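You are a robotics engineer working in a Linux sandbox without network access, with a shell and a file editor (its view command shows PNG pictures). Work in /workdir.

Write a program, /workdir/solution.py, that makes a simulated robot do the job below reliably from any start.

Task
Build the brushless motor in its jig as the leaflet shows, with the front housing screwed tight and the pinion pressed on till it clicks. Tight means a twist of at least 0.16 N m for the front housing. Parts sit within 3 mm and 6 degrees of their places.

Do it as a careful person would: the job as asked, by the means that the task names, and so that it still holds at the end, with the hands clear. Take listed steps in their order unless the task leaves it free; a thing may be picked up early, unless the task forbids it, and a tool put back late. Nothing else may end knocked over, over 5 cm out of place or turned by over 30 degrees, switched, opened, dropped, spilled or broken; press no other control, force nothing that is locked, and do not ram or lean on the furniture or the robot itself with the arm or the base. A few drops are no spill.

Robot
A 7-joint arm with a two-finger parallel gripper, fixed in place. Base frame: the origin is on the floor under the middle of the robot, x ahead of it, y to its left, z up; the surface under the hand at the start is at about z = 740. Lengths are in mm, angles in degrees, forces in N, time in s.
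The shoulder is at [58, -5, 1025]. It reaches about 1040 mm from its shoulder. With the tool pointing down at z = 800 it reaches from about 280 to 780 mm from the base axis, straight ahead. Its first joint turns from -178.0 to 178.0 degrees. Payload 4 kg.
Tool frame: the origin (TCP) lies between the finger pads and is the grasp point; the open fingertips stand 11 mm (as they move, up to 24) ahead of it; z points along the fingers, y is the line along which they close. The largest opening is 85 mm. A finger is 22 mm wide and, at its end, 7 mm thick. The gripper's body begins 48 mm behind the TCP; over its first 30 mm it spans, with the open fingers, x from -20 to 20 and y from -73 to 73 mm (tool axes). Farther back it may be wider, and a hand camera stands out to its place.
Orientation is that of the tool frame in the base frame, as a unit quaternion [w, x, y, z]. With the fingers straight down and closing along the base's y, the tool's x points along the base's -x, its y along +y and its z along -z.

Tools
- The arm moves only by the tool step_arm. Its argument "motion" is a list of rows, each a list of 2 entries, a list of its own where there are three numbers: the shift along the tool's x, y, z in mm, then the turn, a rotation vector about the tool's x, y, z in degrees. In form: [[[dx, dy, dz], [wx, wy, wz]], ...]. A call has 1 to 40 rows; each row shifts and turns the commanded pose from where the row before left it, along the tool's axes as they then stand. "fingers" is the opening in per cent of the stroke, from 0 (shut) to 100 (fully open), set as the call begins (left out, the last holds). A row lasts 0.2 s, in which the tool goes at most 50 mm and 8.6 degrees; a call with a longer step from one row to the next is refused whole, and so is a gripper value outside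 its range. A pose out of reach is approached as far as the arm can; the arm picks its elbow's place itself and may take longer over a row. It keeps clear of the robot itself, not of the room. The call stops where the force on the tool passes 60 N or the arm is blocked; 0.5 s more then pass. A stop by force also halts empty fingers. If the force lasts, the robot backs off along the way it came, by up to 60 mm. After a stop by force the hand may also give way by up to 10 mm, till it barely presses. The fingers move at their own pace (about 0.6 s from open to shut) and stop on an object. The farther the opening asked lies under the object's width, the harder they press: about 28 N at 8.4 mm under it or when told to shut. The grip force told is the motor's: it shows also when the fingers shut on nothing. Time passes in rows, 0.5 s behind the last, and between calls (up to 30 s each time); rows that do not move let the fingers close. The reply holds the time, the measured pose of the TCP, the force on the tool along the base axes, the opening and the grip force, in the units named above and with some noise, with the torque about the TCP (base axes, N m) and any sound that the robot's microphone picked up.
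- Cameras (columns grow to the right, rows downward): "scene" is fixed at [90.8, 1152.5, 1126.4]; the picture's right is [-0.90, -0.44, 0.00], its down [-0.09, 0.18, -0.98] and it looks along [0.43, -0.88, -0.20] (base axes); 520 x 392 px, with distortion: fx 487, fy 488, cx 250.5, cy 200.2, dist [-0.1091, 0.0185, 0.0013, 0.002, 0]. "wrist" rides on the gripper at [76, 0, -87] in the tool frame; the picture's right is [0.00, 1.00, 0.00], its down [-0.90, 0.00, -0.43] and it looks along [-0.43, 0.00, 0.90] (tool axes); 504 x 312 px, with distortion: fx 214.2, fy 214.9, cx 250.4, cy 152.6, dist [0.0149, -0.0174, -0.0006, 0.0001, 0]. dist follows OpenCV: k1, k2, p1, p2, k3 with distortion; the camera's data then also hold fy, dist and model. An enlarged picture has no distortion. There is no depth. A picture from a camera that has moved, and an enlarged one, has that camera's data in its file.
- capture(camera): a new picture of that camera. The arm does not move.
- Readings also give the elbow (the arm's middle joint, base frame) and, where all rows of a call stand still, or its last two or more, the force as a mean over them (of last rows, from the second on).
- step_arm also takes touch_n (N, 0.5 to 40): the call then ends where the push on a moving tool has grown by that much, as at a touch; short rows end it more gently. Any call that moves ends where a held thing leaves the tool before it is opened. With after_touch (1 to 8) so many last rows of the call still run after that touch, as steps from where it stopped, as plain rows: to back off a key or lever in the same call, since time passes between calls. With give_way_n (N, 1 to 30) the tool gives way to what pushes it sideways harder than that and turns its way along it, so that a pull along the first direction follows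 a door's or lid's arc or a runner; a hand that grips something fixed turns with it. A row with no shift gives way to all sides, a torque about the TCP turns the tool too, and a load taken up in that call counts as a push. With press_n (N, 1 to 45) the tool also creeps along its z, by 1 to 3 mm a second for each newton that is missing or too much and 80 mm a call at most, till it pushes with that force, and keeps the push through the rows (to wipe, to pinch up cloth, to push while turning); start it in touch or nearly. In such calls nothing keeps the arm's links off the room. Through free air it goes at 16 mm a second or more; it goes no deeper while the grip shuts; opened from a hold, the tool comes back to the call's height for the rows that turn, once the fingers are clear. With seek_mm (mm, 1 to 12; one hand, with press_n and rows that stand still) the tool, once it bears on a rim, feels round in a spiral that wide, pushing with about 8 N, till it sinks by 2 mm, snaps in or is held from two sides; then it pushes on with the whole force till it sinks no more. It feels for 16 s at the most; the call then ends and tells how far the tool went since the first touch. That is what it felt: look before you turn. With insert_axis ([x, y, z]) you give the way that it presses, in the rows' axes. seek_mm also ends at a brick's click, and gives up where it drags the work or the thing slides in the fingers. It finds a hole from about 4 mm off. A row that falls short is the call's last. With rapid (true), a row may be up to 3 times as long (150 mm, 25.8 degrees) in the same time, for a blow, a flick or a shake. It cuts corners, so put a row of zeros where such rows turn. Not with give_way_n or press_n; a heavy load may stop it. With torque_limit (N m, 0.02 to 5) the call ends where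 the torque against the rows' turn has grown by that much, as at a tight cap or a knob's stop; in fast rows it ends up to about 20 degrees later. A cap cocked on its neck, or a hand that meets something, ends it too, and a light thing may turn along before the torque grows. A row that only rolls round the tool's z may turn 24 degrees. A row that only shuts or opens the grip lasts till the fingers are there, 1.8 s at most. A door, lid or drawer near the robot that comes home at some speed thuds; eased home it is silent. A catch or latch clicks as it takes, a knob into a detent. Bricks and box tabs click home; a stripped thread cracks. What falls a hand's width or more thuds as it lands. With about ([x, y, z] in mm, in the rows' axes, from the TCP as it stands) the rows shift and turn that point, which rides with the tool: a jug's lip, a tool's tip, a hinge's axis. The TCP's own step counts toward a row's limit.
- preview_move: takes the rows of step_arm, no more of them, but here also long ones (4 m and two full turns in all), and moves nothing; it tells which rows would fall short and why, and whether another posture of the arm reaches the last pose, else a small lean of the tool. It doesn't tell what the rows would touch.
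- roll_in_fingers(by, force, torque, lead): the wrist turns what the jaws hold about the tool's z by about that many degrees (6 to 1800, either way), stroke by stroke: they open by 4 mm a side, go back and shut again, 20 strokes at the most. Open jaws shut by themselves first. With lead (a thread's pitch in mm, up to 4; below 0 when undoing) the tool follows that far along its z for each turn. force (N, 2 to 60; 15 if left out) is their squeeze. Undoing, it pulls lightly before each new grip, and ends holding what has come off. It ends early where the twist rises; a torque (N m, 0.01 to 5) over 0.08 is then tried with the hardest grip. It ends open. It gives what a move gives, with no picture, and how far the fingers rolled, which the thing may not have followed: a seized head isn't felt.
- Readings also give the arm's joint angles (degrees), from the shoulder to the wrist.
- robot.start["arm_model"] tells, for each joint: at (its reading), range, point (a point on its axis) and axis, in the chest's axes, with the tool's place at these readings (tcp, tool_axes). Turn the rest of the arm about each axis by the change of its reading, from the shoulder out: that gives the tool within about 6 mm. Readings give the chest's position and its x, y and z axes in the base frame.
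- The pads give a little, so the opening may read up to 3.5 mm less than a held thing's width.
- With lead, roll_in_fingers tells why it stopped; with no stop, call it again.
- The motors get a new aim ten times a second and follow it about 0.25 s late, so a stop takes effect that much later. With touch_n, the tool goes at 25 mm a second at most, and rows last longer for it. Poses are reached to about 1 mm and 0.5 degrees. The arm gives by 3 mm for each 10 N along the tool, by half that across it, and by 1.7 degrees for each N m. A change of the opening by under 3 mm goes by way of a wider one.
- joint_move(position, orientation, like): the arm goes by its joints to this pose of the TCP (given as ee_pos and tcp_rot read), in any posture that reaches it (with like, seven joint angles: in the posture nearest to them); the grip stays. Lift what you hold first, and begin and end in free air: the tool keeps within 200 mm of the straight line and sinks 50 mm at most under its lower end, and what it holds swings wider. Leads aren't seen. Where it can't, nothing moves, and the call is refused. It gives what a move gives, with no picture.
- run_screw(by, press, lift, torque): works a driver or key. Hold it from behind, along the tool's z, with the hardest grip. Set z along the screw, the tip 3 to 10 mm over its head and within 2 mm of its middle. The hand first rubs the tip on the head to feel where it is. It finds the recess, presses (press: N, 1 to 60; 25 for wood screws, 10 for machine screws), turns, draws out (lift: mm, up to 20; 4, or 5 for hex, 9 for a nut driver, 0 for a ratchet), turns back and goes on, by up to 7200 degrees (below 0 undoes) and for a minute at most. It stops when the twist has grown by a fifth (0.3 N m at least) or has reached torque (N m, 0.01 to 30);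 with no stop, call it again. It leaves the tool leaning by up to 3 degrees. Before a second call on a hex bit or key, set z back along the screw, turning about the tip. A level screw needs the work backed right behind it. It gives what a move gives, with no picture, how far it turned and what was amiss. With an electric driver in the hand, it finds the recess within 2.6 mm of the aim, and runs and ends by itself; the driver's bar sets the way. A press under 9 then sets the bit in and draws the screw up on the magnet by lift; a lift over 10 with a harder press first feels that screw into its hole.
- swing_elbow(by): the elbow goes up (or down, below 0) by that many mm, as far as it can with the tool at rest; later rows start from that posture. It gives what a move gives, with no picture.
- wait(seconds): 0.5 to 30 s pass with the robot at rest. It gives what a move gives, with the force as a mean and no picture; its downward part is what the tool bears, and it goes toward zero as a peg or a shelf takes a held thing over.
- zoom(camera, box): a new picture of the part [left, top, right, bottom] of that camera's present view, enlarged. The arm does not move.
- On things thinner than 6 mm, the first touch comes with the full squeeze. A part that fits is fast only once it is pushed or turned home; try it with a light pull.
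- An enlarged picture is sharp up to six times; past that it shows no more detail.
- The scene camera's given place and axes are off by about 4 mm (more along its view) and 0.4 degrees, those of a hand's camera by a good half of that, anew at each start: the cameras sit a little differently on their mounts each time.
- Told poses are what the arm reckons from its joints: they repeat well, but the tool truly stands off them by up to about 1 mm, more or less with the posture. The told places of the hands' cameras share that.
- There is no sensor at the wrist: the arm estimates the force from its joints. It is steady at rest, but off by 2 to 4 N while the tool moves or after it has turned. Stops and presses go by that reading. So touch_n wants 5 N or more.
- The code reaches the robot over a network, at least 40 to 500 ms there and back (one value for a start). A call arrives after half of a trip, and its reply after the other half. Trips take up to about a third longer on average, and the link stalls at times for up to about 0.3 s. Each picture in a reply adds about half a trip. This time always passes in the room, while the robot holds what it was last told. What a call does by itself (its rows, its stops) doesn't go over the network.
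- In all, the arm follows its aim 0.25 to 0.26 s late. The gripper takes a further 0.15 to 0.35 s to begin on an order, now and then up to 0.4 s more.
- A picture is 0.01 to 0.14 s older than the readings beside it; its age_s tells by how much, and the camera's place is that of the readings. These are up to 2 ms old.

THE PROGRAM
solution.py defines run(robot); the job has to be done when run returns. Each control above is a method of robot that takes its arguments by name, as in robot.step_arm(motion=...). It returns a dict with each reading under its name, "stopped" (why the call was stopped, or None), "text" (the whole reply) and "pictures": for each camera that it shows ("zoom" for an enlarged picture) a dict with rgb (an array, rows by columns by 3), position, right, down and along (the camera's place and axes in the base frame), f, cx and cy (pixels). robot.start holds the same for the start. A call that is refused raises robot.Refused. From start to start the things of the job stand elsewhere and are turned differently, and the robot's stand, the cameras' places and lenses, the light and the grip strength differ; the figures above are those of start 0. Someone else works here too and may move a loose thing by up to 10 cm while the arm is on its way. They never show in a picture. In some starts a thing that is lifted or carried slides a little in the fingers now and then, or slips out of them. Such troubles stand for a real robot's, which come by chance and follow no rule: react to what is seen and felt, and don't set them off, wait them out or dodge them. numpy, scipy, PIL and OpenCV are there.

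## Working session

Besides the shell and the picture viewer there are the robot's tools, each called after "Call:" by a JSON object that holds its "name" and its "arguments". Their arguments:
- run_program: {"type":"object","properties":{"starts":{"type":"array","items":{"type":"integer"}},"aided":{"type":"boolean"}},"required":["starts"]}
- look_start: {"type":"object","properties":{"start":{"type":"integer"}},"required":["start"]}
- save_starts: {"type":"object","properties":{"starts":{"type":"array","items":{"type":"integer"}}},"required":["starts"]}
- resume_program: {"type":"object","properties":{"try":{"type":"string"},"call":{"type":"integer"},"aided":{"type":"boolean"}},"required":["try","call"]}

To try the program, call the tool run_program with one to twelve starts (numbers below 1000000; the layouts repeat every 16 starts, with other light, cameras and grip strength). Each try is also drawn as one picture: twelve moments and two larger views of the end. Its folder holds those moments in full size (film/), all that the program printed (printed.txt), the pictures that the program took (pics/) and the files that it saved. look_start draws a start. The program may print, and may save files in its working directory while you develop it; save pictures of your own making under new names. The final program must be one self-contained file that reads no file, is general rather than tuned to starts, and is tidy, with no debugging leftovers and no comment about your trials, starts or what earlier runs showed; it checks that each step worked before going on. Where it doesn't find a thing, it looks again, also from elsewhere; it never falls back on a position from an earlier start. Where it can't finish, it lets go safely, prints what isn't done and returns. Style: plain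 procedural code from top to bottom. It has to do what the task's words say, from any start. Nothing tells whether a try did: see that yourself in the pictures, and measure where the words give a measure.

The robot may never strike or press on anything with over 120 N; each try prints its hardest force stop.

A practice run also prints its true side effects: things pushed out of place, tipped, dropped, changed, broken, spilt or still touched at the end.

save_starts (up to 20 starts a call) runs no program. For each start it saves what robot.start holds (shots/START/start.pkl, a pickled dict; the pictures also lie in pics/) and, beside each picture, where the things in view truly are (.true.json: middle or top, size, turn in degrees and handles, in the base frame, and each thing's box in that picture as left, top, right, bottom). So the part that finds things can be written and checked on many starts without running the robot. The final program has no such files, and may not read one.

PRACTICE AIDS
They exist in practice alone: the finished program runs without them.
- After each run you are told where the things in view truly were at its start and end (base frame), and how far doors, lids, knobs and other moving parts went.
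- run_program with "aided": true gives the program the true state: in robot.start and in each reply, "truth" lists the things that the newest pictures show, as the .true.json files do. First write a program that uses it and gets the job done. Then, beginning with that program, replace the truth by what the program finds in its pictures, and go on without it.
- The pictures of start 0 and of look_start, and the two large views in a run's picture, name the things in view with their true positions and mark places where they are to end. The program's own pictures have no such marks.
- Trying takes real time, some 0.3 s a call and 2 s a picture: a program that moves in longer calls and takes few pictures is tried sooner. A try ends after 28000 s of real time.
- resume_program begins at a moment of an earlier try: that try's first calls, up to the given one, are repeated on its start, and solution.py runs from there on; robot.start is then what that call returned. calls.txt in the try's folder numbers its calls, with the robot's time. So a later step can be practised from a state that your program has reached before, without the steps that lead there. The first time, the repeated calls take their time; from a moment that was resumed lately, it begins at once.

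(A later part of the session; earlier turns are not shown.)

```bash
cd /workdir && cat src/g_job.py
```

```text
# ---------------------------------------------------------------- looking

def picture_of_box(box):
    reply = S.robot.zoom(camera="wrist", box=[int(round(edge)) for edge in box])
    return make_view(reply["pictures"]["zoom"], S.p, S.R, S.width)


def picture_of(points, margin):
    """An enlarged picture from the hand's camera that takes in the points with a margin (mm) round them."""
    lens = S.lens
    camera = SimpleNamespace(eye=S.p + S.R @ lens.eye, axes=S.R @ lens.axes, f=lens.f, centre=lens.centre)
    pixels, pad = project(camera, points), margin / pixel_size(camera, points.mean(0))
    low, high = pixels.min(0) - pad, pixels.max(0) + pad
    half = np.clip(((high - low) / lens.size).max(), 1 / 6, 1) * lens.size / 2
    centre = np.clip((low + high) / 2, half, lens.size - half)
    return picture_of_box([*(centre - half), *(centre + half)])


def look_down_on(point, height, shift=np.zeros(3), rolls=(-90, 90, -45, 45, 0)):
    """Holds the hand at least height above a point, and shifted from it as far as there is room."""
    points, now = obstacles(), S.reply["joint angles"][6]
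    out = heading(bearing(point - S.shoulder))
    options = []
    for rise, roll, share in itertools.product((0, 25, 50, 80, 120), rolls, (1, 0.6, 0)):
        R = tool_pose(point, roll)
        p = within_reach(point + (height + rise) * UP - 10 * R[:, 0] + 15 * out, R) - 15 * out
        p = within_reach(p + share * shift + 15 * out, R) - 15 * out
        short = max(0, 16 - clearance(p, R, S.width, points, TABLE + 12, S.held))
        options.append((strain(p, R) + 5 * short + rise / 6 + abs(roll - now) / 45 + 30 * (1 - share), p, R))
    travel(*min(options, key=lambda option: option[0])[1:])


def inward(point, distance):
    return -distance * heading(bearing(point - S.shoulder))


def look_twice(points, margin, way=None):
    """Two pictures of the points from places a hand's width apart, or from far to both ends of a way."""
    top = at_height(points.mean(0), points[:, 2].max())
    shifts, rolls, views = [0 * UP, inward(top, 85)], (-90, 90, -45, 45, 0), []
    if way is not None:
        shifts, rolls = [110 * way, -110 * way], [wrap(bearing(way) - bearing(top - S.shoulder) + a) for a in (-90, 90)]
    for shift in sorted(shifts, key=lambda shift: flat_distance(top + shift, S.p)):
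        look_down_on(top, max(60, TABLE + 130 - top[2]), shift, rolls)
        views.append(picture_of(points, margin))
    return views


def survey_from(azimuth, radius=570):
    p = at_height(S.shoulder + radius * heading(azimuth), TABLE + 300)
    if "jig" in S.things:
        travel(p, tool_pose(p, -90))
    elif not fly(p, tool_pose(p, -90)):
        raise Stuck("the hand can't get over the table")
    return picture_of_box(np.tile(S.lens.size, 2) * [1 / 6, 0, 5 / 6, 2 / 3])


def on_the_table(view, spot):
    ray = spot + np.linspace(0, 0.8, 30)[:, None] * (view.eye - spot)
    return (300 < flat_distance(spot, S.shoulder) < 920 and not hidden_by_fingers(view, spot[None])[0]
            and (S.leaflet is None or leaflet_gap(ray).min() > -4))


def candidates(name, views):
    """Where a loose part may be, the likeliest first."""
    seen = [part for view in views for part in sightings(name, view, (), on_the_table) if part.score > 0.3]
    taken, found = [middle(part) for other, part in S.things.items() if other != name], []
    for part in sorted(seen, key=lambda part: -part.score):
        if all(flat_distance(middle(part), place) > 16 for place in taken):
            taken.append(middle(part))
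            found.append(part)
    return found


def whole_build():
    """The jig and the parts in it as one thing."""
    levels = {"jig": 0, **{name: STEPS[name].seat for name in S.done}}
    SHAPES["build"] = make_shape([(*ring[:2], *(ring[2:] + level), colour) for name, level in levels.items()
                                  for ring, colour in zip(SHAPES[name].rings, SHAPES[name].colours)])
    return "build"


def find_jig(first, sweep):
    """Sweeps to both sides from a bearing till the jig shows on its plate; gives its foot and that view."""
    corners = grid(([1, 0, 0], [-32, 32]), ([0, 1, 0], [-32, 32]), (UP, [PLATE[2]]))
    for azimuth in sorted(first + np.arange(-sweep, sweep + 1, 18), key=lambda a: abs(a - first) + abs(a) / 3):
        if abs(azimuth) < 105:
            view = survey_from(azimuth)
            for jig in sorted(sightings(whole_build(), view, (), on_the_table), key=lambda jig: -jig.score):
                if jig.score > 0.33 and np.nansum(colour_at([view], "plate", jig.p + corners)) > 1.5:
                    return at_height(jig.p, TABLE), view
    return None, None


def survey():
    """Finds the jig, the leaflet behind it and the parts round it."""
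    foot, view = find_jig(bearing(S.p - S.shoulder), 198)
    if view is None:
        raise Stuck("the jig is nowhere to be seen")
    jig, out = body("jig", foot), bearing(foot - S.shoulder)
    offsets = np.arange(-48, 49, 16) * (1 if bearing(S.p - S.shoulder) < out else -1)
    S.survey = [view] + [survey_from(out + offset + 4) for offset in offsets]
    S.jig_axes = plate_axes(jig, S.survey)
    S.leaflet = leaflet_foot(jig, S.jig_axes, S.survey)
    S.things["jig"] = jig
    found = [part for name in STEPS for part in candidates(name, S.survey)[:3]]
    for part in sorted(found, key=lambda part: -part.score):
        if part.name not in S.things and all(flat_distance(middle(part), middle(p)) > 16 for p in S.things.values()):
            S.things[part.name] = part


def shift_build(shift):
    for part in built():
        part.p = part.p + shift * [1, 1, 0]


def build_near(foot):
    """Looks for the build close to a place, and notes where it stands; False if it doesn't show there."""
    build, steps = body(whole_build(), foot), np.arange(-15, 16, 1.5)
    look_down_on(foot, build.shape.height + 110, inward(foot, 45))
    view = picture_of(surface(build), 20)
    others = [from_tool(S.held, S.p, S.R)] if S.held else []
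    shifts = grid(([1, 0, 0], steps), ([0, 1, 0], steps))
    seen = recognise([moved(build, dz * UP) for dz in (0, -4, 4)], [view], others, shifts, (3, 3, 1, 0.01, 0.01))
    if seen.score > GOOD_FIT:
        shift_build(seen.p - S.things["jig"].p)
    return seen.score > GOOD_FIT


def check_jig():
    """Follows the jig if it has been moved; one that shows nowhere else is taken to be hidden by a part."""
    if not build_near(S.things["jig"].p):
        foot, view = find_jig(bearing(S.things["jig"].p - S.shoulder) + 4, 18)
        if view is not None and build_near(foot):
            S.jig_axes = plate_axes(S.things["jig"], [view])


def measure_jig():
    """Looks at the empty jig from three sides, which also tells how the camera truly sits on the hand."""
    steps = np.arange(-14, 15.0)
    shifts = grid(([1, 0, 0], steps), ([0, 1, 0], steps))
    for _ in range(3):
        jig, views = S.things["jig"], []
        for roll in (-120, 0, 120):
            look_down_on(jig.p, 135, rolls=[roll])
            views.append(picture_of(surface(jig), 14))
        poses = [moved(jig, dz * UP) for dz in (-6, -3, 0, 3, 6)]
        sights = [recognise(poses, [view], (), shifts, (3, 3, 3, 0.01, 0.01)) for view in views]
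        if min(sight.score for sight in sights) > GOOD_FIT + 0.07:
            S.things["jig"] = calibrate(sights, views)
            for view in S.survey:
                mount(view, S.mount)
            S.boards = [find_board(S.things["jig"].p + side * 230 * S.jig_axes[:, 1], S.jig_axes, S.survey) for side in (-1, 1)]
            S.holders = find_holders(S.boards, S.survey)
            return
        check_jig()
    raise Stuck("the jig can't be made out")


def inspect(name, place, levels=(0,), leeway=15):
    """Looks closely for a part within leeway of a place, at one of the levels above the table; None if it isn't there."""
    shape, steps = SHAPES[name], np.arange(-leeway, leeway + 1, 1.5)
    reach = max(shape.radius, shape.height / 2) + leeway - 15
    frame = grid(([1, 0, 0], [-reach, reach]), ([0, 1, 0], [-reach, reach]), (UP, [levels[0], levels[-1] + shape.height]))
    shifts = grid(([1, 0, 0], steps), ([0, 1, 0], steps), (UP, [-8, -4, 0, 4, 9]))
    for _ in range(2):
        views, part = look_twice(at_height(place, TABLE) + frame, 12), None
        for care in (1, 2):
            poses = [pose for level in levels for pose in resting_poses(name, at_height(place, TABLE + level + 8), care)]
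            part = likeliest([part, recognise(poses, views, built(), shifts, tries=40, resting=True)])
            if part.score > SURE_FIT:
                break
        off_centre, place = flat_distance(middle(part), place) > leeway - 5, middle(part)
        if part.score > SURE_FIT or part.score < GOOD_FIT - 0.1 or not off_centre:
            break
    if part.score > GOOD_FIT - 0.05 and is_lying(part):
        views = look_twice(surface(part), 8, heading(bearing(part.R[:, 2])))
        near = grid(*[(axis, [-1.5, 0, 1.5]) for axis in np.eye(3)])
        first, part = part, likeliest(recognise([pose], views, built(), near) for pose in (part, end_for_end(part)))
        part.score = max(part.score, (first.score + part.score) / 2)
    if part.score < GOOD_FIT:
        return None
    if name in REVERSIBLE and part.R[2, 2] < 0:
        part = end_for_end(part)
    for axis in (UP, -UP, heading(bearing(part.R[:, 2]))):
        if angle(part.R[:, 2], axis) < 2.5:
            part = fit(moved(part, 0, turn_onto(part.R[:, 2], axis)), views, built(), (2, 2, 2, 0.01, 0.01), (1, 0.7))
    part.p = part.p + max(0, TABLE - 0.5 - underside(part)) * UP
    return part


def inspect_on_jig(name, place):
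    """Looks for a part in its seat, and then in any pose on the jig; None if it isn't there."""
    seated = look_at_build(name, STEPS[name].seat)
    if seated and seated.score > SURE_FIT:
        return seated
    askew = inspect(name, place, np.arange(15, top_of_build() - TABLE, 18), 27)
    return likeliest([seated, askew if askew and askew.score > FAIR_FIT else None])


def places_to_look(name):
    """Where a part was last, then what looks like it round there and all over the table, and at last the jig."""
    jig, last = S.things["jig"], S.things.get(name)
    if last:
        yield middle(last)
    out, home = bearing((last or jig).p - S.shoulder), bearing(jig.p - S.shoulder)
    rounds = [[(out + 4, 570)], [(out - 10, 570), (out + 18, 570)],
              [(home + a, 600) for a in range(-56, 65, 15)], [(home + a, 400) for a in range(66, -67, -22)]]
    for stations in rounds:
        views = (survey_from(np.clip(azimuth, -110, 110), radius) for azimuth, radius in stations)
        yield from (middle(part) for part in candidates(name, views)[:3] if part.score > 0.38 or len(stations) > 2)
    yield jig.p


def locate(name):
    """Finds a part and notes its pose; a doubtful match counts only if there is no better one anywhere."""
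    part = None
    for place in places_to_look(name):
        off = flat_distance(place, S.things["jig"].p)
        if part is None or flat_distance(place, middle(part)) > 16:
            part = likeliest([part, inspect_on_jig(name, place) if off < 45 else inspect(name, place, (0, 18)[:1 + (off < 90)])])
        if part and part.score > FAIR_FIT:
            break
    if part is None:
        raise Stuck(f"the {name} is nowhere to be seen")
    S.things[name] = part
    return part


def find_again(part, view, others, spread):
    """Fits a part that should be about where it is expected; searches a little if it isn't."""
    seen = fit(part, [view], others, spread)
    if seen.score < SURE_FIT:
        steps = np.arange(-7, 8.0)
        shifts = grid(([1, 0, 0], steps), ([0, 1, 0], steps))
        seen = likeliest([seen, recognise([part], [view], others, shifts, spread)])
    return seen


# ---------------------------------------------------------------- handling

def open_and_leave(opening):
    """Lets go and draws the fingers back till they are clear of what they held."""
    part = from_tool(S.held, S.p, S.R)
    S.things[part.name], S.held = part, None
    set_fingers(opening)
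    back = max(0, tip_reach(S.width) - ((surface(part) - S.p) @ S.R[:, 2]).min())
    move(S.aim_p - min(back + 12, 60) * S.aim_R[:, 2], step=8)


def pick(part, grip):
    """Grips a part and lifts it clear."""
    name, along = part.name, grip.R[:, 2]
    offset = grip.p - middle(part)
    S.failed.append(grip)
    back = np.clip(tip_reach(grip.width) - ((surface(part) - grip.p) @ along).min() + 14, 25, 60)
    if abs(S.width - grip.opening) > 2:
        set_fingers(grip.opening)
    travel(grip.p - back * along, grip.R)
    for stage in ("above", "around"):
        part = find_again(part, picture_of(surface(part), 8), built(), (3, 3, 0.1, 0.1, 0.1))
        if part.score < GOOD_FIT:
            move(grip.p - back * along, step=8)
            raise Again(f"the {name} is no longer where it was")
        S.things[name], goal = part, middle(part) + offset
        if stage == "around":
            settle(at_height(goal, max(goal[2], S.p[2])))
            break
        settle(goal - back * along)
        if not move(goal, step=3, touch_n=7):
            short = (goal - S.p) @ along
            move(S.p - (1.2 if short < 2 else back) * along, step=4)
            if short >= 2:
                raise Again(f"the fingers met something beside the {name}")
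    set_fingers(0)
    if not -4 < S.width - grip.width < 2:
        set_fingers(grip.opening)
        move(S.aim_p - back * along, step=8)
        raise Again(f"the fingers didn't close on the {name}")
    S.held, S.held_width = gripped(part, S.p, S.R), S.width
    start, in_jig = S.aim_p, flat_distance(part.p, S.things["jig"].p) < 12
    rise = top_of_build() + 8 - part.p[2] if in_jig else 0
    lifted = move(start + max(22, rise) * UP, step=2 if in_jig else 4, touch_n=8)
    check_hold()
    if not lifted and S.p[2] < start[2] + 12:
        move(start, step=2)
        open_and_leave(grip.opening)
        raise Again(f"the {name} is held fast")
    S.failed.pop()


def see_hold(view):
    """Checks how the part lies in the fingers, and follows it if it has slid; False if it can't be made out."""
    part = from_tool(S.held, S.p, S.R)
    ray, side = unit(middle(part) - view.eye), S.R[:, 1]
    across = np.cross(side, ray)
    seen = fit(part, [view], (), (2, 1, 0.05, 0.4, 0.4), axes=np.array([across, side, ray]).T)
    swings = (0,) if angle(S.R[:, 2], -UP) < 20 else (0, -4, 4, -9, 9, -16, 16, -25, 25)
    pads = S.p + (tip_reach(S.width) - 9) * S.R[:, 2] - middle(part)
    poses = [moved(part, pads - turn(side, a) @ pads - drop * UP, turn(side, a)) for drop in range(1, 22, 4) for a in swings]
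    shifts = grid((UP, np.arange(-2, 2.1, 0.8)), (side, [-0.7, 0, 0.7]))
    slid = recognise(poses, [view], (), shifts, (0.5, 0.5, 2, 1, 1))
    unmoved = abs((middle(seen) - middle(part)) @ across) < 0.8
    if slid.score > seen.score + (0.08 if unmoved else -0.03):
        seen, unmoved = slid, False
    if seen.score < GOOD_FIT - 0.1 * unmoved:
        return False
    S.held = to_tool(seen, S.p, S.R)
    return True


def set_down():
    """Stands the held part on a bare place, as upright as the hand allows and where it can be gripped well."""
    name = S.held.name
    tilt, lift = tilt_when_set_down(S.held, S.width)
    points, options = obstacles(name), [(np.inf, None, None)]
    for spot in free_spots(name, S.p):
        cost, p, R = best_placing(S.held, S.width, spot + lift * UP, 50, points, TABLE - 2, tilt)
        if cost < np.inf and tilt >= 90:
            grip = plan_grasp(from_tool(S.held, p, R))
            cost += max(0, grip.cost - 60) / 2 if grip else 500
        if cost < np.inf:
            options.append((cost, p, R))
        if cost < 25 or len(options) > 12:
            break
    cost, p, R = min(options, key=lambda option: option[0])
    if cost == np.inf:
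        raise Stuck(f"there is no room to put the {name} down")
    travel(p + 45 * UP, R)
    move(p + 20 * UP, step=8, touch_n=8)
    move(p - 4 * UP, step=1.5, touch_n=6)
    check_hold()
    move(S.p + 0.8 * UP)
    open_and_leave(min(85, S.width + 12))


def over_target(target, level):
    """The tool pose that holds the part upright with its underside at a level over the target."""
    R = turn_onto(S.aim_R @ S.held.R[:, 2], UP) @ S.aim_R
    return at_height(target, S.things["jig"].p[2] + level) - R @ S.held.p, R


def held_level():
    return (S.p + S.R @ S.held.p)[2] - S.things["jig"].p[2]


def lower_to(level):
    """Lowers the held part till it is at a level or bears on something."""
    move(S.aim_p + (level - held_level()) * UP, step=2, touch_n=7)
    check_hold()
    return held_level() < level + 3


def feel_for_hole():
    down = S.R.T @ -UP
    note(S.robot.step_arm(motion=[STILL] * 2, press_n=9, seek_mm=4, insert_axis=down.tolist()))
    check_hold()


def aim_over_jig():
    """Holds the part over the build and sees both in one picture; gives where to put it, or None if the hold is bad."""
    name = S.held.name
    job, jig = STEPS[name], S.things["jig"]
    cost, p, R = placing_in_jig(S.held, S.width)
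    if cost == np.inf or not goes_straight_in(S.held, 8):
        return None
    beside = 45 * heading(bearing(R @ (S.held.p - S.lens.eye))) * (angle(R[:, 2], -UP) < 25)
    travel(within_reach(p + beside + (top_of_build() + 14 - (p + R @ S.held.p)[2]) * UP, R), R)
    landmark = S.things[job.landmark]
    view = picture_of(np.concatenate([surface(from_tool(S.held, S.p, S.R)), surface(landmark)]), 5)
    if not see_hold(view):
        return None
    others = [part for part in built() if part is not landmark] + [from_tool(S.held, S.p, S.R)]
    seen = find_again(landmark, view, others, (2, 2, 0.05, 0.01, 0.01))
    if seen.score < GOOD_FIT:
        raise Again("the jig isn't where it was")
    aim = jig.p
    if name == "cooling fan":
        aim = S.things["rotor"].p + S.things["rotor"].R[:, 2] * SHAPES["rotor"].height
    return aim + seen.p - landmark.p


def insert():
    """Lowers the held part into the jig and lets go; False, and it is still held, if it won't go in."""
    job, foot = STEPS[S.held.name], S.things["jig"].p[2]
    for _ in range(3):
        target = aim_over_jig()
        if target is None:
            break
        move(*over_target(target, max(held_level(), top_of_build() + 14 - foot)), step=8)
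        settle(*over_target(target, top_of_build() + 6 - foot))
        if held_level() > job.catches[0] + 8 and lower_to(job.catches[0] + 3):
            settle(*over_target(target, job.catches[0] + 3))
        for catch in job.catches:
            if not lower_to(max(job.release, catch - 7)):
                feel_for_hole()
        for _ in range(3):
            if held_level() < job.release + 1 or lower_to(job.release):
                break
        if held_level() < job.catches[0] - 4:
            if S.reply["stopped"]:
                move(S.p + 0.8 * UP)
            open_and_leave(min(85, S.width + 12))
            return True
        move(S.p + (top_of_build() + 14 - foot - held_level()) * UP, step=4)
        check_hold()
    return False


# ---------------------------------------------------------------- the steps in the jig

def look_at_build(name, level):
    """Measures the build anew, and the part that should be at a level in it; None if that isn't there."""
    part = body(name, S.things["jig"].p + level * UP)
    landmark = S.things["front housing" if "front housing" in S.done else "jig"]
    views = look_twice(np.concatenate([surface(part), surface(landmark)]), 6)
    others = [thing for thing in built() if thing is not landmark]
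    seen = fit(landmark, views, others + [part], (2, 2, 0.05, 0.01, 0.01))
    if seen.score > GOOD_FIT:
        shift_build(seen.p - landmark.p)
        part.p = S.things["jig"].p + level * UP
    steps = np.arange(-2, 2.1, 1.0)
    shifts = grid(([1, 0, 0], steps), ([0, 1, 0], steps), (UP, np.arange(-2, 14.0)))
    spread = (1, 1, 2, 2, 2)
    part = likeliest([fit(part, views, built(), spread), recognise([part], views, built(), shifts, spread)])
    if part.score < GOOD_FIT:
        return None
    S.things[name] = part
    return part


def height_over_seat(part):
    """How far a part stands above its seat; infinite if it is askew or beside it."""
    jig = S.things["jig"]
    if part is None or flat_distance(middle(part), jig.p) > 2.5 or angle(part.R[:, 2], UP) > 5:
        return np.inf
    return part.p[2] - jig.p[2] - STEPS[part.name].seat


def upright_pose(p, width, name):
    """Fingers straight down at p, rolled so that the hand is clear and the wrist has room."""
    points, now = obstacles(name), S.reply["joint angles"][6]
    return max((tool_pose(p, roll) for roll in sorted(range(-120, 121, 30), key=lambda roll: abs(roll - now))),
               key=lambda R: min(10, round(clearance(p, R, width, points, TABLE))))


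def press_on(part, top, force, rows):
    """Presses on the top of a part with the shut fingers while they go through the rows (base axes)."""
    p = top + tip_reach(0) * UP
    set_fingers(0)
    travel(p + 16 * UP, upright_pose(p, 0, part.name))
    settle(p + 3 * UP)
    note(S.robot.step_arm(motion=[[(row @ S.R).tolist(), [0, 0, 0]] for row in rows], press_n=force))
    move(at_height(S.p, p[2] + 20), step=6)


def push_home(part, force):
    press_on(part, part.p + part.R[:, 2] * part.shape.height, force, np.zeros((12, 3)))


def drag(part):
    """Draws a part that can't be gripped into the open."""
    own, shift = surface(part), way_out(part)
    top = own[own[:, 2] > own[:, 2].max() - 1.5].mean(0)
    press_on(part, top, 5, [0 * shift] * 6 + [shift / 15] * 15)
    S.things[part.name] = moved(part, shift)


def reach_round(housing, roll):
    """Brings the open fingers down round the housing where it stands on the build."""
    job = STEPS[housing.name]
    p = at_height(housing.p, housing.p[2] + job.low + tip_reach(job.width))
    set_fingers(job.width + 14)
    travel(p + 45 * UP, tool_pose(p, roll))
    seen = find_again(housing, picture_of(surface(housing), 6), built(), (2, 2, 0.1, 0.1, 0.1))
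    p = at_height(middle(seen), p[2])
    if seen.score < GOOD_FIT or not move(p + 5 * UP, step=4, touch_n=7):
        raise Again("the front housing isn't where it was")
    settle(p)


def screw(housing, degrees):
    """Turns the housing on its thread, till the twist rises; below 0 undoes it."""
    reach_round(housing, 0)
    for _ in range(4 if degrees > 0 else 1):
        if note(S.robot.roll_in_fingers(by=degrees, lead=np.sign(degrees) * PITCH, torque=0.22, force=20))["stopped"]:
            break
    set_fingers(STEPS[housing.name].width + 14)
    move(S.p + 45 * UP, step=8)


def twist_check(housing):
    """Twists the housing on with the hardest grip; True once it stands still while the fingers slide round it."""
    def look():
        return fit(housing, [picture_of(surface(housing), 5)], built(), (1, 1, 0.5, 0.1, 0.1))

    reach_round(housing, 45)
    after = look()
    for _ in range(5):
        set_fingers(0)
        note(S.robot.step_arm(motion=[[[0, 0, 0], [0, 0, 2]]] * 10, torque_limit=0.6))
        set_fingers(STEPS[housing.name].width + 14)
        before, after = after, look()
        turned = (bearing(before.R[:, 0]) - bearing(after.R[:, 0]) + 20) % 60 - 20
        tight = turned < 3 and min(before.score, after.score) > GOOD_FIT
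        if tight:
            break
    move(S.p + 45 * UP, step=8)
    return tight


def screw_tight(housing):
    """Screws the housing down till it is seen to be home and tight; False if its thread doesn't take."""
    for _ in range(3):
        screw(housing, 1200)
        housing = look_at_build(housing.name, STEPS[housing.name].seat)
        if housing is None:
            raise Again("the front housing isn't where it was")
        if height_over_seat(housing) < IN_PLACE and twist_check(housing):
            return True
    if height_over_seat(housing) < IN_PLACE:
        raise Stuck("the front housing doesn't get tight")
    screw(housing, -720)
    return False


def finish(part):
    """Does what a part needs once it is in the jig; True when it is home."""
    if part.name == "front housing":
        return height_over_seat(part) < 7.5 and screw_tight(part)
    if part.name == "pinion" and "snap" not in S.sounds and height_over_seat(part) < 12:
        for force in (15, 25, 40):
            push_home(part, force)
            if "snap" in S.sounds:
                break
        part = look_at_build(part.name, STEPS[part.name].seat)
    return abs(height_over_seat(part)) < IN_PLACE


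def recover():
    """After a mishap: takes the hand straight up and makes sure of the jig."""
    move(within_reach(at_height(S.p, max(S.p[2], TABLE + 200)), S.R), step=10)
    check_hold()
    check_jig()


def take(part):
    """Picks a part up; where there is no grip on it, eases it into the jig or draws it into the open."""
    grip = plan_grasp(part)
    if grip is not None:
        pick(part, grip)
    elif flat_distance(middle(part), S.things["jig"].p) < 8:
        push_home(part, 8)
    else:
        drag(part)
        raise Again(f"there was no room to grip the {part.name}")


def install(name):
    """Works on one part till it is seen to be home, from wherever it is found."""
    job, part, troubled = STEPS[name], None, False
    S.sounds, S.failed = "", []
    for _ in range(20):
        try:
            if troubled:
                recover()
            troubled = False
            if S.held is None:
                part = part or locate(name)
                if finish(part):
                    return
                take(S.things[name])
            if S.held is None or S.held.name == name and insert():
                part = look_at_build(name, job.release + 1 if name == "front housing" else job.seat)
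            else:
                set_down()
                part = None
        except Again as trouble:
            print(f"{trouble}; looking again")
            part, troubled = None, True
    raise Stuck(f"the {name} doesn't go into its place")


def clear_hand():
    """Puts down whatever is still held and takes the hand up and away."""
    try:
        if S.held is not None:
            set_down()
    except (Again, Stuck) as trouble:
        print(trouble)
    if S.held is not None:
        move(at_height(S.p, TABLE), step=3, touch_n=6)
        open_and_leave(min(85, S.width + 12))
    p = at_height(S.p, max(S.p[2], TABLE + 260))
    move(within_reach(p, S.R), step=15)


def run(robot):
    start = robot.start
    S.robot, S.sounds, S.held, S.leaflet, S.mount = robot, "", None, None, np.zeros(6)
    S.things, S.done, S.boards, S.holders = {}, [], [], []
    S.shoulder = np.array(start["chest position"], float) + [60, 0, 0]
    note(start)
    first = make_view(start["pictures"]["wrist"], S.p, S.R, S.width)
    S.lens = SimpleNamespace(eye=(first.eye - S.p) @ S.R, axes=S.R.T @ first.axes, f=first.f, centre=first.centre,
                             size=first.size)
    try:
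        survey()
        measure_jig()
        for name in STEPS:
            install(name)
            S.done.append(name)
            print(f"the {name} is in place")
    except (Again, Stuck, robot.Refused) as trouble:
        print(f"{trouble}. Not done: {', '.join(name for name in STEPS if name not in S.done)}")
    clear_hand()
```

```bash
cd /workdir && cat src/f_plan.py
```

```text
# ---------------------------------------------------------------- keeping clear

HAND_BOXES = np.array([[[-20, -50, -78], [20, 50, -48]], [[-38, -45, -160], [38, 45, -78]],
                       [[55, -18, -125], [100, 18, -78]], [[-62, -20, -125], [-30, 20, -75]],
                       [[30, -46, -180], [85, 46, -150]], [[-48, -48, -350], [48, 48, -150]]], float)
BOX_CORNERS = np.array(list(itertools.product((0, 1), repeat=3)))


def obstacles(skip=None):
    """Points on all that stands on the table: the jig with its knob, the parts, the slabs and the holders."""
    knob = grid(([1, 0, 0], [-8, 0, 8]), ([0, 1, 0], [-64, -56, -48, -40, 40, 48, 56, 64]), (UP, [38]))
    tops = [(cells(*slab.size[:2], 5).reshape(-1, 3) + slab.size[2] * UP) @ slab.R.T + slab.p for slab in slabs()]
    things = [surface(part) for part in (*S.things.values(), *S.holders) if part.name != skip]
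    return np.concatenate([knob @ S.jig_axes.T + S.things["jig"].p, *tops, *things])


def leaflet_gap(points):
    foot, axes = S.leaflet
    x, y, z = ((points - foot) @ axes).T
    return np.maximum(0.47 * z - 0.88 * x, np.maximum(abs(y) - 240, z - 275))


def clearance(p, R, width, points, floor, held=None):
    """The least gap from the hand, and from a part held in it, to the points, the leaflet and the floor."""
    boxes = np.concatenate([finger_boxes(width), HAND_BOXES])
    corners = (boxes[:, :1] + BOX_CORNERS * (boxes[:, 1:] - boxes[:, :1])).reshape(-1, 3) @ R.T + p
    gap = min(leaflet_gap(corners).min(), corners[:, 2].min() - floor, corners[64:, 2].min() - TABLE - 9)
    local = (points[((points > corners.min(0) - 90) & (points < corners.max(0) + 90)).all(1)] - p) @ R
    near = local[(local[:, 2] < 45) & (abs(local[:, :2] - [20, 0]) < 100).all(1)]
    if len(near):
        outside = np.maximum(boxes[:, :1] - near, near - boxes[:, 1:])
        gap = min(gap, (np.linalg.norm(np.maximum(outside, 0), axis=2) + np.minimum(outside.max(2), 0)).min())
    if held is not None:
        part = from_tool(held, p, R)
        gap = min(gap, underside(part) - floor,
                  leaflet_gap(middle(part)[None])[0] - np.hypot(part.shape.radius, part.shape.height / 2))
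        if len(local):
            q = (local - middle(held)) @ held.R
            gap = min(gap, np.maximum(np.hypot(q[:, 0], q[:, 1]) - held.shape.radius,
                                      abs(q[:, 2]) - held.shape.height / 2).min())
    return gap


def to_tool(part, p, R):
    return body(part.name, (part.p - p) @ R, R.T @ part.R)


def from_tool(held, p, R):
    return body(held.name, p + R @ held.p, R @ held.R)


def strain(p, R):
    """A cost that grows as the arm nears its limits; infinite beyond them."""
    if not reachable(p, R):
        return np.inf
    q = posture(p, R)
    return sum(max(0, over) for over in ((abs(q[6]) - 135) / 4, (32 - q[3]) / 3, (q[5] - 100) / 2, (30 - q[5]) / 2,
                                         (abs(q[4]) - 60) / 5))


def travel(p, R):
    """Takes the hand to a pose in free air, over whatever stands between."""
    points, start = obstacles(S.held and S.held.name), (S.aim_p, S.aim_R)

    def gap(pose):
        return clearance(*pose, S.width, points, TABLE + 12, S.held)

    wanted, routes = min(14, gap(start) - 1, gap((p, R)) - 1), []
    for height in [None, *np.arange(max(start[0][2], p[2]), TABLE + 330, 15)]:
        over = [] if height is None else [(within_reach(at_height(q, height), Q), Q) for q, Q in (start, (p, R))]
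        corners = [start, *over, (p, R)]
        legs = [between(a, b, 15, 6, 12) for a, b in zip(corners, corners[1:])]
        crossing = min(gap(pose) for pose in legs[len(legs) // 2])
        margin = min([crossing - 14] + [gap(pose) - wanted for leg in legs[::2] for pose in leg[:-1]])
        routes.append((margin, corners))
        if margin >= 0:
            break
    corners = max(routes, key=lambda route: route[0])[1]
    for a, b in zip(corners, corners[1:]):
        if flat_distance(a[0], b[0]) < 25 and np.allclose(a[1], b[1], atol=0.05):
            arrived = np.linalg.norm(a[0] - b[0]) < 0.5 and b is not corners[-1] or move(*b)
        else:
            arrived = fly(*b)
        check_hold()
        if not arrived:
            raise Again("the hand was stopped on its way")


def check_hold():
    """Notices when the held part has left the fingers; they open at once, lest they have shut on the build."""
    if S.held is None or S.width > S.held_width - 3:
        return
    if S.width > 3 and flat_distance(S.p, S.things["jig"].p) > 40:
        S.held_width = S.width
        return
    part, S.held = from_tool(S.held, S.p, S.R), None
    set_fingers(S.held_width + 8)
    S.things[part.name] = resting_poses(part.name, at_height(middle(part), TABLE))[0]
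    raise Again(f"the {part.name} slipped out of the fingers")


# ---------------------------------------------------------------- planning a grasp

def step(width, low, catches, release, seat, landmark, lean=15):
    """How a part goes in. It is gripped over width, with the fingertips at the height low above its underside.

    The other heights are those of its underside above the foot of the jig: where it may catch on the way down,
    where it is let go and where it belongs. The landmark shows where to aim. The hand may lean by lean
    to the side where its camera still sees the part.
    """
    return SimpleNamespace(**locals())


STEPS = {
    "sensor disc": step(16, 9, [50], 42.5, 34, "jig"),
    "stator": step(35, 24, [50], 37, 38, "jig"),
    "rotor": step(5, 50, [76, 50], 43, 44, "stator", lean=62),
    "cooling fan": step(30, 0.5, [117.5], 84.5, 84, "stator"),
    "front housing": step(45, 32, [65, 50], 48, 44, "jig"),
    "heat sink": step(58, 14, [100], 39.5, 37, "front housing"),
    "pinion": step(20, 2.5, [117.5], 103, 104, "front housing"),
}
IN_PLACE, PITCH = 2.2, 1.5
REVERSIBLE = ("stator", "heat sink")
LEANS = [0] + [side * a for a in (5, 10, 15, 22, 30, 38, 46, 54, 62, 75, 90, 105, 118, 126, 134, 142, 150, 160, 172)
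               for side in (1, -1)]


def level_across(part):
    """A level direction square to a part's axis."""
    axis = part.R[:, 2]
    level = unit(np.cross(UP, axis if angle(axis, UP) % 177 > 3 else part.p - S.shoulder))
    return unit(level - axis * (level @ axis))


def widest_height(shape):
    return shape.rings[shape.rings[:, 1] == shape.radius, 2:].mean()


def pads_bite(part, tips, R, width):
    """Whether fingers that end at tips close on enough of the rings that are this wide."""
    rings = part.shape.rings[abs(2 * part.shape.rings[:, 1] - width) < 1]
    heights = np.linspace(rings[:, 2], rings[:, 3], 9).reshape(-1, 1)
    x, _, z = ((part.p + heights * part.R[:, 2] - tips) @ R).T
    return ((abs(x) < 10) & (z < -1)).sum() >= 2


def side_grips(part):
    """Grips that close on the sides of a part; lean is the angle between the fingers and its axis."""
    axis, job, floor = part.R[:, 2], STEPS[part.name], underside(part)
    for y in (turn(axis, yaw) @ level_across(part) for yaw in range(0, 360, 15)):
        for lean in LEANS if abs(y[2]) < (0.05 if is_lying(part) else 0.4) else ():
            z = turn(y, lean) @ -axis
            if z[2] > -0.5:
                continue
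            R, cos, sin = np.array([np.cross(y, z), y, z]).T, abs(z @ axis), abs(np.sin(np.radians(lean)))
            width, height = job.width, job.low + 9 * cos + 11 * sin
            if abs(lean) > 90:
                width, height = 2 * part.shape.radius, min(widest_height(part.shape), 16)
            tips = part.p + height * axis + 9 * z
            tips[2] = max(tips[2], floor + 1.2 + 11 * abs(R[2, 0]) + (width / 2 + 7) * abs(y[2]))
            if pads_bite(part, tips, R, width):
                yield SimpleNamespace(p=tips - tip_reach(width) * z, R=R, width=width, cost=0)


def pinches(part):
    """Grips from straight above on the sides or ends of a lying part; as they close they turn it square."""
    axis, shape = part.R[:, 2], part.shape
    for yaw, shallow in itertools.product(range(0, 360, 15), (0, 1)):
        y, askew, ends = turn(UP, yaw) @ level_across(part), min(yaw % 90, -yaw % 90), 45 < yaw % 180 < 135
        plain = askew == 0 and not ends
        if is_lying(part) and (plain or abs(axis[2]) < 0.3 and askew < 45 and part.name != "rotor"):
            width = shape.height if ends else 2 * shape.radius
            centre = part.p + axis * (shape.height / 2 if ends else widest_height(shape))
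            tips = centre[2] + (shape.radius - (20, 9)[shallow] if ends else (-9, -2)[shallow])
            yield SimpleNamespace(p=at_height(centre, max(tips, underside(part) + 1.2) + tip_reach(width)), width=width,
                                  R=np.array([np.cross(y, -UP), y, -UP]).T, cost=10 * (ends + shallow) + askew / 2)


def grips(part):
    """All grips on a part; where the fingers point nearly down, also a little to either side of its middle."""
    return [SimpleNamespace(p=grip.p + aside * at_height(grip.R[:, 0], 0), R=grip.R, width=grip.width,
                            cost=grip.cost + 4 * abs(aside))
            for grip in (*side_grips(part), *pinches(part)) for aside in ((0, -6, 6) if grip.R[2, 2] < -0.95 else (0,))]


def gripped(part, p, R):
    """How a part lies in the tool's frame once the fingers have closed on it."""
    held = to_tool(part, p, R)
    axis = held.R[:, 2]
    return moved(held, middle(held) * [0, -1, 0], turn_onto(axis, axis * ([0, 1, 0] if abs(axis[1]) > 0.7 else [1, 0, 1])))


def placings(held, centre, tilt=0):
    """Tool poses, one for each yaw, that bring the middle of a held part to centre, with its axis up but for tilt."""
    R = turn_onto(DOWN @ held.R[:, 2], UP) @ DOWN
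    if tilt:
        R = turn(np.cross(R[:, 2], -UP), tilt) @ R
    for yaw in range(0, 360, 15):
        Q = turn(UP, bearing(centre - S.shoulder) + yaw) @ R
        yield centre - Q @ middle(held), Q


def best_placing(held, width, centre, rise, points, floor, tilt=0):
    """The cheapest of the placings that can be reached from rise above, as (cost, p, R).

    A part that is laid down had best lie across the arm, where the hand can lean toward its end.
    """
    options = [(np.inf, None, None)]
    for p, R in placings(held, centre, tilt):
        cost = max(strain(p, R), strain(p + rise * UP, R))
        gap = clearance(p, R, min(85, width + 8), points, floor) if cost < np.inf else 0
        if gap > 0.3:
            roll = abs(posture(p, R)[6] - S.reply["joint angles"][6])
            pointing = abs((R @ held.R[:, 2]) @ heading(bearing(centre - S.shoulder)))
            options.append((cost + max(0, 12 - gap) + roll / 60 + 12 * pointing, p, R))
    return min(options, key=lambda option: option[0])


def top_of_build():
    return max(part.p[2] + part.shape.height for part in built())


def lean_of(held):
    return np.copysign(angle(held.R[:, 2], -UP), held.R[0, 2])


def goes_straight_in(held, allowance):
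    return -STEPS[held.name].lean - allowance < lean_of(held) < 15 + allowance


def placing_in_jig(held, width):
    job, jig = STEPS[held.name], S.things["jig"]
    base = jig.p + max(job.release, job.seat) * UP
    centre, rise = base + held.shape.height / 2 * UP, top_of_build() + 14 - base[2]
    return best_placing(held, width, centre, rise, obstacles(held.name), TABLE)


def tilt_when_set_down(held, width):
    """How far from upright a held part must stay for the hand to keep off the table, and its middle's height.

    A tall part that would topple from there is laid flat.
    """
    tall, laid = held.shape.height > held.shape.radius, held.name == "rotor" and abs(lean_of(held)) > 30
    for tilt in [*range(0, 0 if laid else 25 if tall else 90, 4), *range(90, 181, 6)]:
        p, R = next(placings(held, np.zeros(3), tilt))
        lift = -underside(from_tool(held, p, R))
        away = at_height(S.shoulder, TABLE + lift)
        if R[2, 2] < -0.5 and clearance(p + away, R, min(85, width + 8), np.zeros((0, 3)), TABLE - 2) > 2:
            return tilt, lift
    return 180, held.shape.height / 2


def cost_of_hold(held, width):
    """Least for a hold that takes the part straight into the jig, else by how upright it lets it be put down."""
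    cost = placing_in_jig(held, width)[0] if goes_straight_in(held, 1) else np.inf
    if cost < np.inf:
        return min(cost, 60) / 3 + abs(lean_of(held)) / 2
    return 40 + 2 * tilt_when_set_down(held, width)[0] + abs(lean_of(held)) / 6


def plan_grasp(part):
    """The best grip on a part, by the arm's posture, the hold it gives, the room round it and what failed before."""
    others, own = obstacles(part.name), surface(part)
    others = others[others[:, 2] > underside(part) + 4]
    holds, options, best = {}, [], None
    for grip in grips(part):
        slant = angle(grip.R[:, 2], -UP)
        grip.cost += max(strain(grip.p, grip.R), strain(grip.p + 30 * UP, grip.R)) + slant / 6 + (slant / 15) ** 2
        if grip.cost < np.inf:
            held = gripped(part, grip.p, grip.R)
            kind = round(lean_of(held)), grip.width
            if kind not in holds:
                holds[kind] = cost_of_hold(held, grip.width)
            grip.cost += holds[kind] + abs(posture(grip.p, grip.R)[6] - S.reply["joint angles"][6]) / 60
            grip.cost += sum(120 * (np.linalg.norm(grip.p - old.p) < 20 and abs(grip.R.T @ old.R).diagonal().min() > 0.9)
                             for old in S.failed)
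            options.append(grip)
    for grip in sorted(options, key=lambda grip: grip.cost):
        if best and grip.cost > best.cost:
            break
        way = [grip.p - back * grip.R[:, 2] for back in (0, 20, 45)]
        for spare, extra in ((16, 0), (8, 4), (26, 4)):
            opening = min(85, grip.width + spare)
            if min(clearance(p, grip.R, opening, own, -np.inf) for p in way) > 0.5:
                gap = min(clearance(p, grip.R, opening, others, -np.inf) for p in way)
                cost = grip.cost + extra + 2 * max(0, 12 - gap) + 10 * max(0, 4 - gap)
                if gap > 0.5 and (best is None or cost < best.cost):
                    best = SimpleNamespace(p=grip.p, R=grip.R, width=grip.width, opening=opening, cost=cost)
    return best


def way_out(part):
    """The level shift that takes a part farthest from whatever hems it in."""
    own, others = surface(part), obstacles(part.name)
    footprints = cKDTree(others[others[:, 2] > underside(part) + 2, :2])

    def room(shift):
        return sum(min(25, footprints.query(points[:, :2])[0].min(), leaflet_gap(points).min() / 2)
                   for points in (own + t * shift for t in (0.2, 0.4, 0.6, 0.8, 1)))

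    return max((45 * heading(a) for a in range(0, 360, 10)), key=room)


def free_spots(name, near):
    """Places on the table in front of the jig where a part can be stood; first those that are near and look bare."""
    points, room = obstacles(name), max(SHAPES[name].radius + 22, SHAPES[name].height / 2 + 8)
    patch, spots, costs, tints = cells(room, room, 2).reshape(-1, 3), [], [], []
    for spot in (cells(120, 330, 30).reshape(-1, 3) - [80, 0, 0]) @ S.jig_axes.T + S.things["jig"].p:
        views = [view for view in S.survey if in_sight(view, spot + patch[::37]).all()]
        if views and 400 < flat_distance(spot, S.shoulder) < 660 and np.hypot(*(points - spot)[:, :2].T).min() > room + 15:
            pixels = project(views[-1], spot + patch)
            busy = (look_up(views[-1], np.arange(8)[:, None], pixels).max(0) > 0.65).mean()
            spots.append(spot)
            costs.append(flat_distance(spot, near) + 3e4 * busy)
            tints.append(unit(sample(views[-1].rgb, pixels[None]).mean((0, 1))))
    return [spots[k] for k in np.argsort(costs) if angle(tints[k], np.median(tints, 0)) < 5]
```

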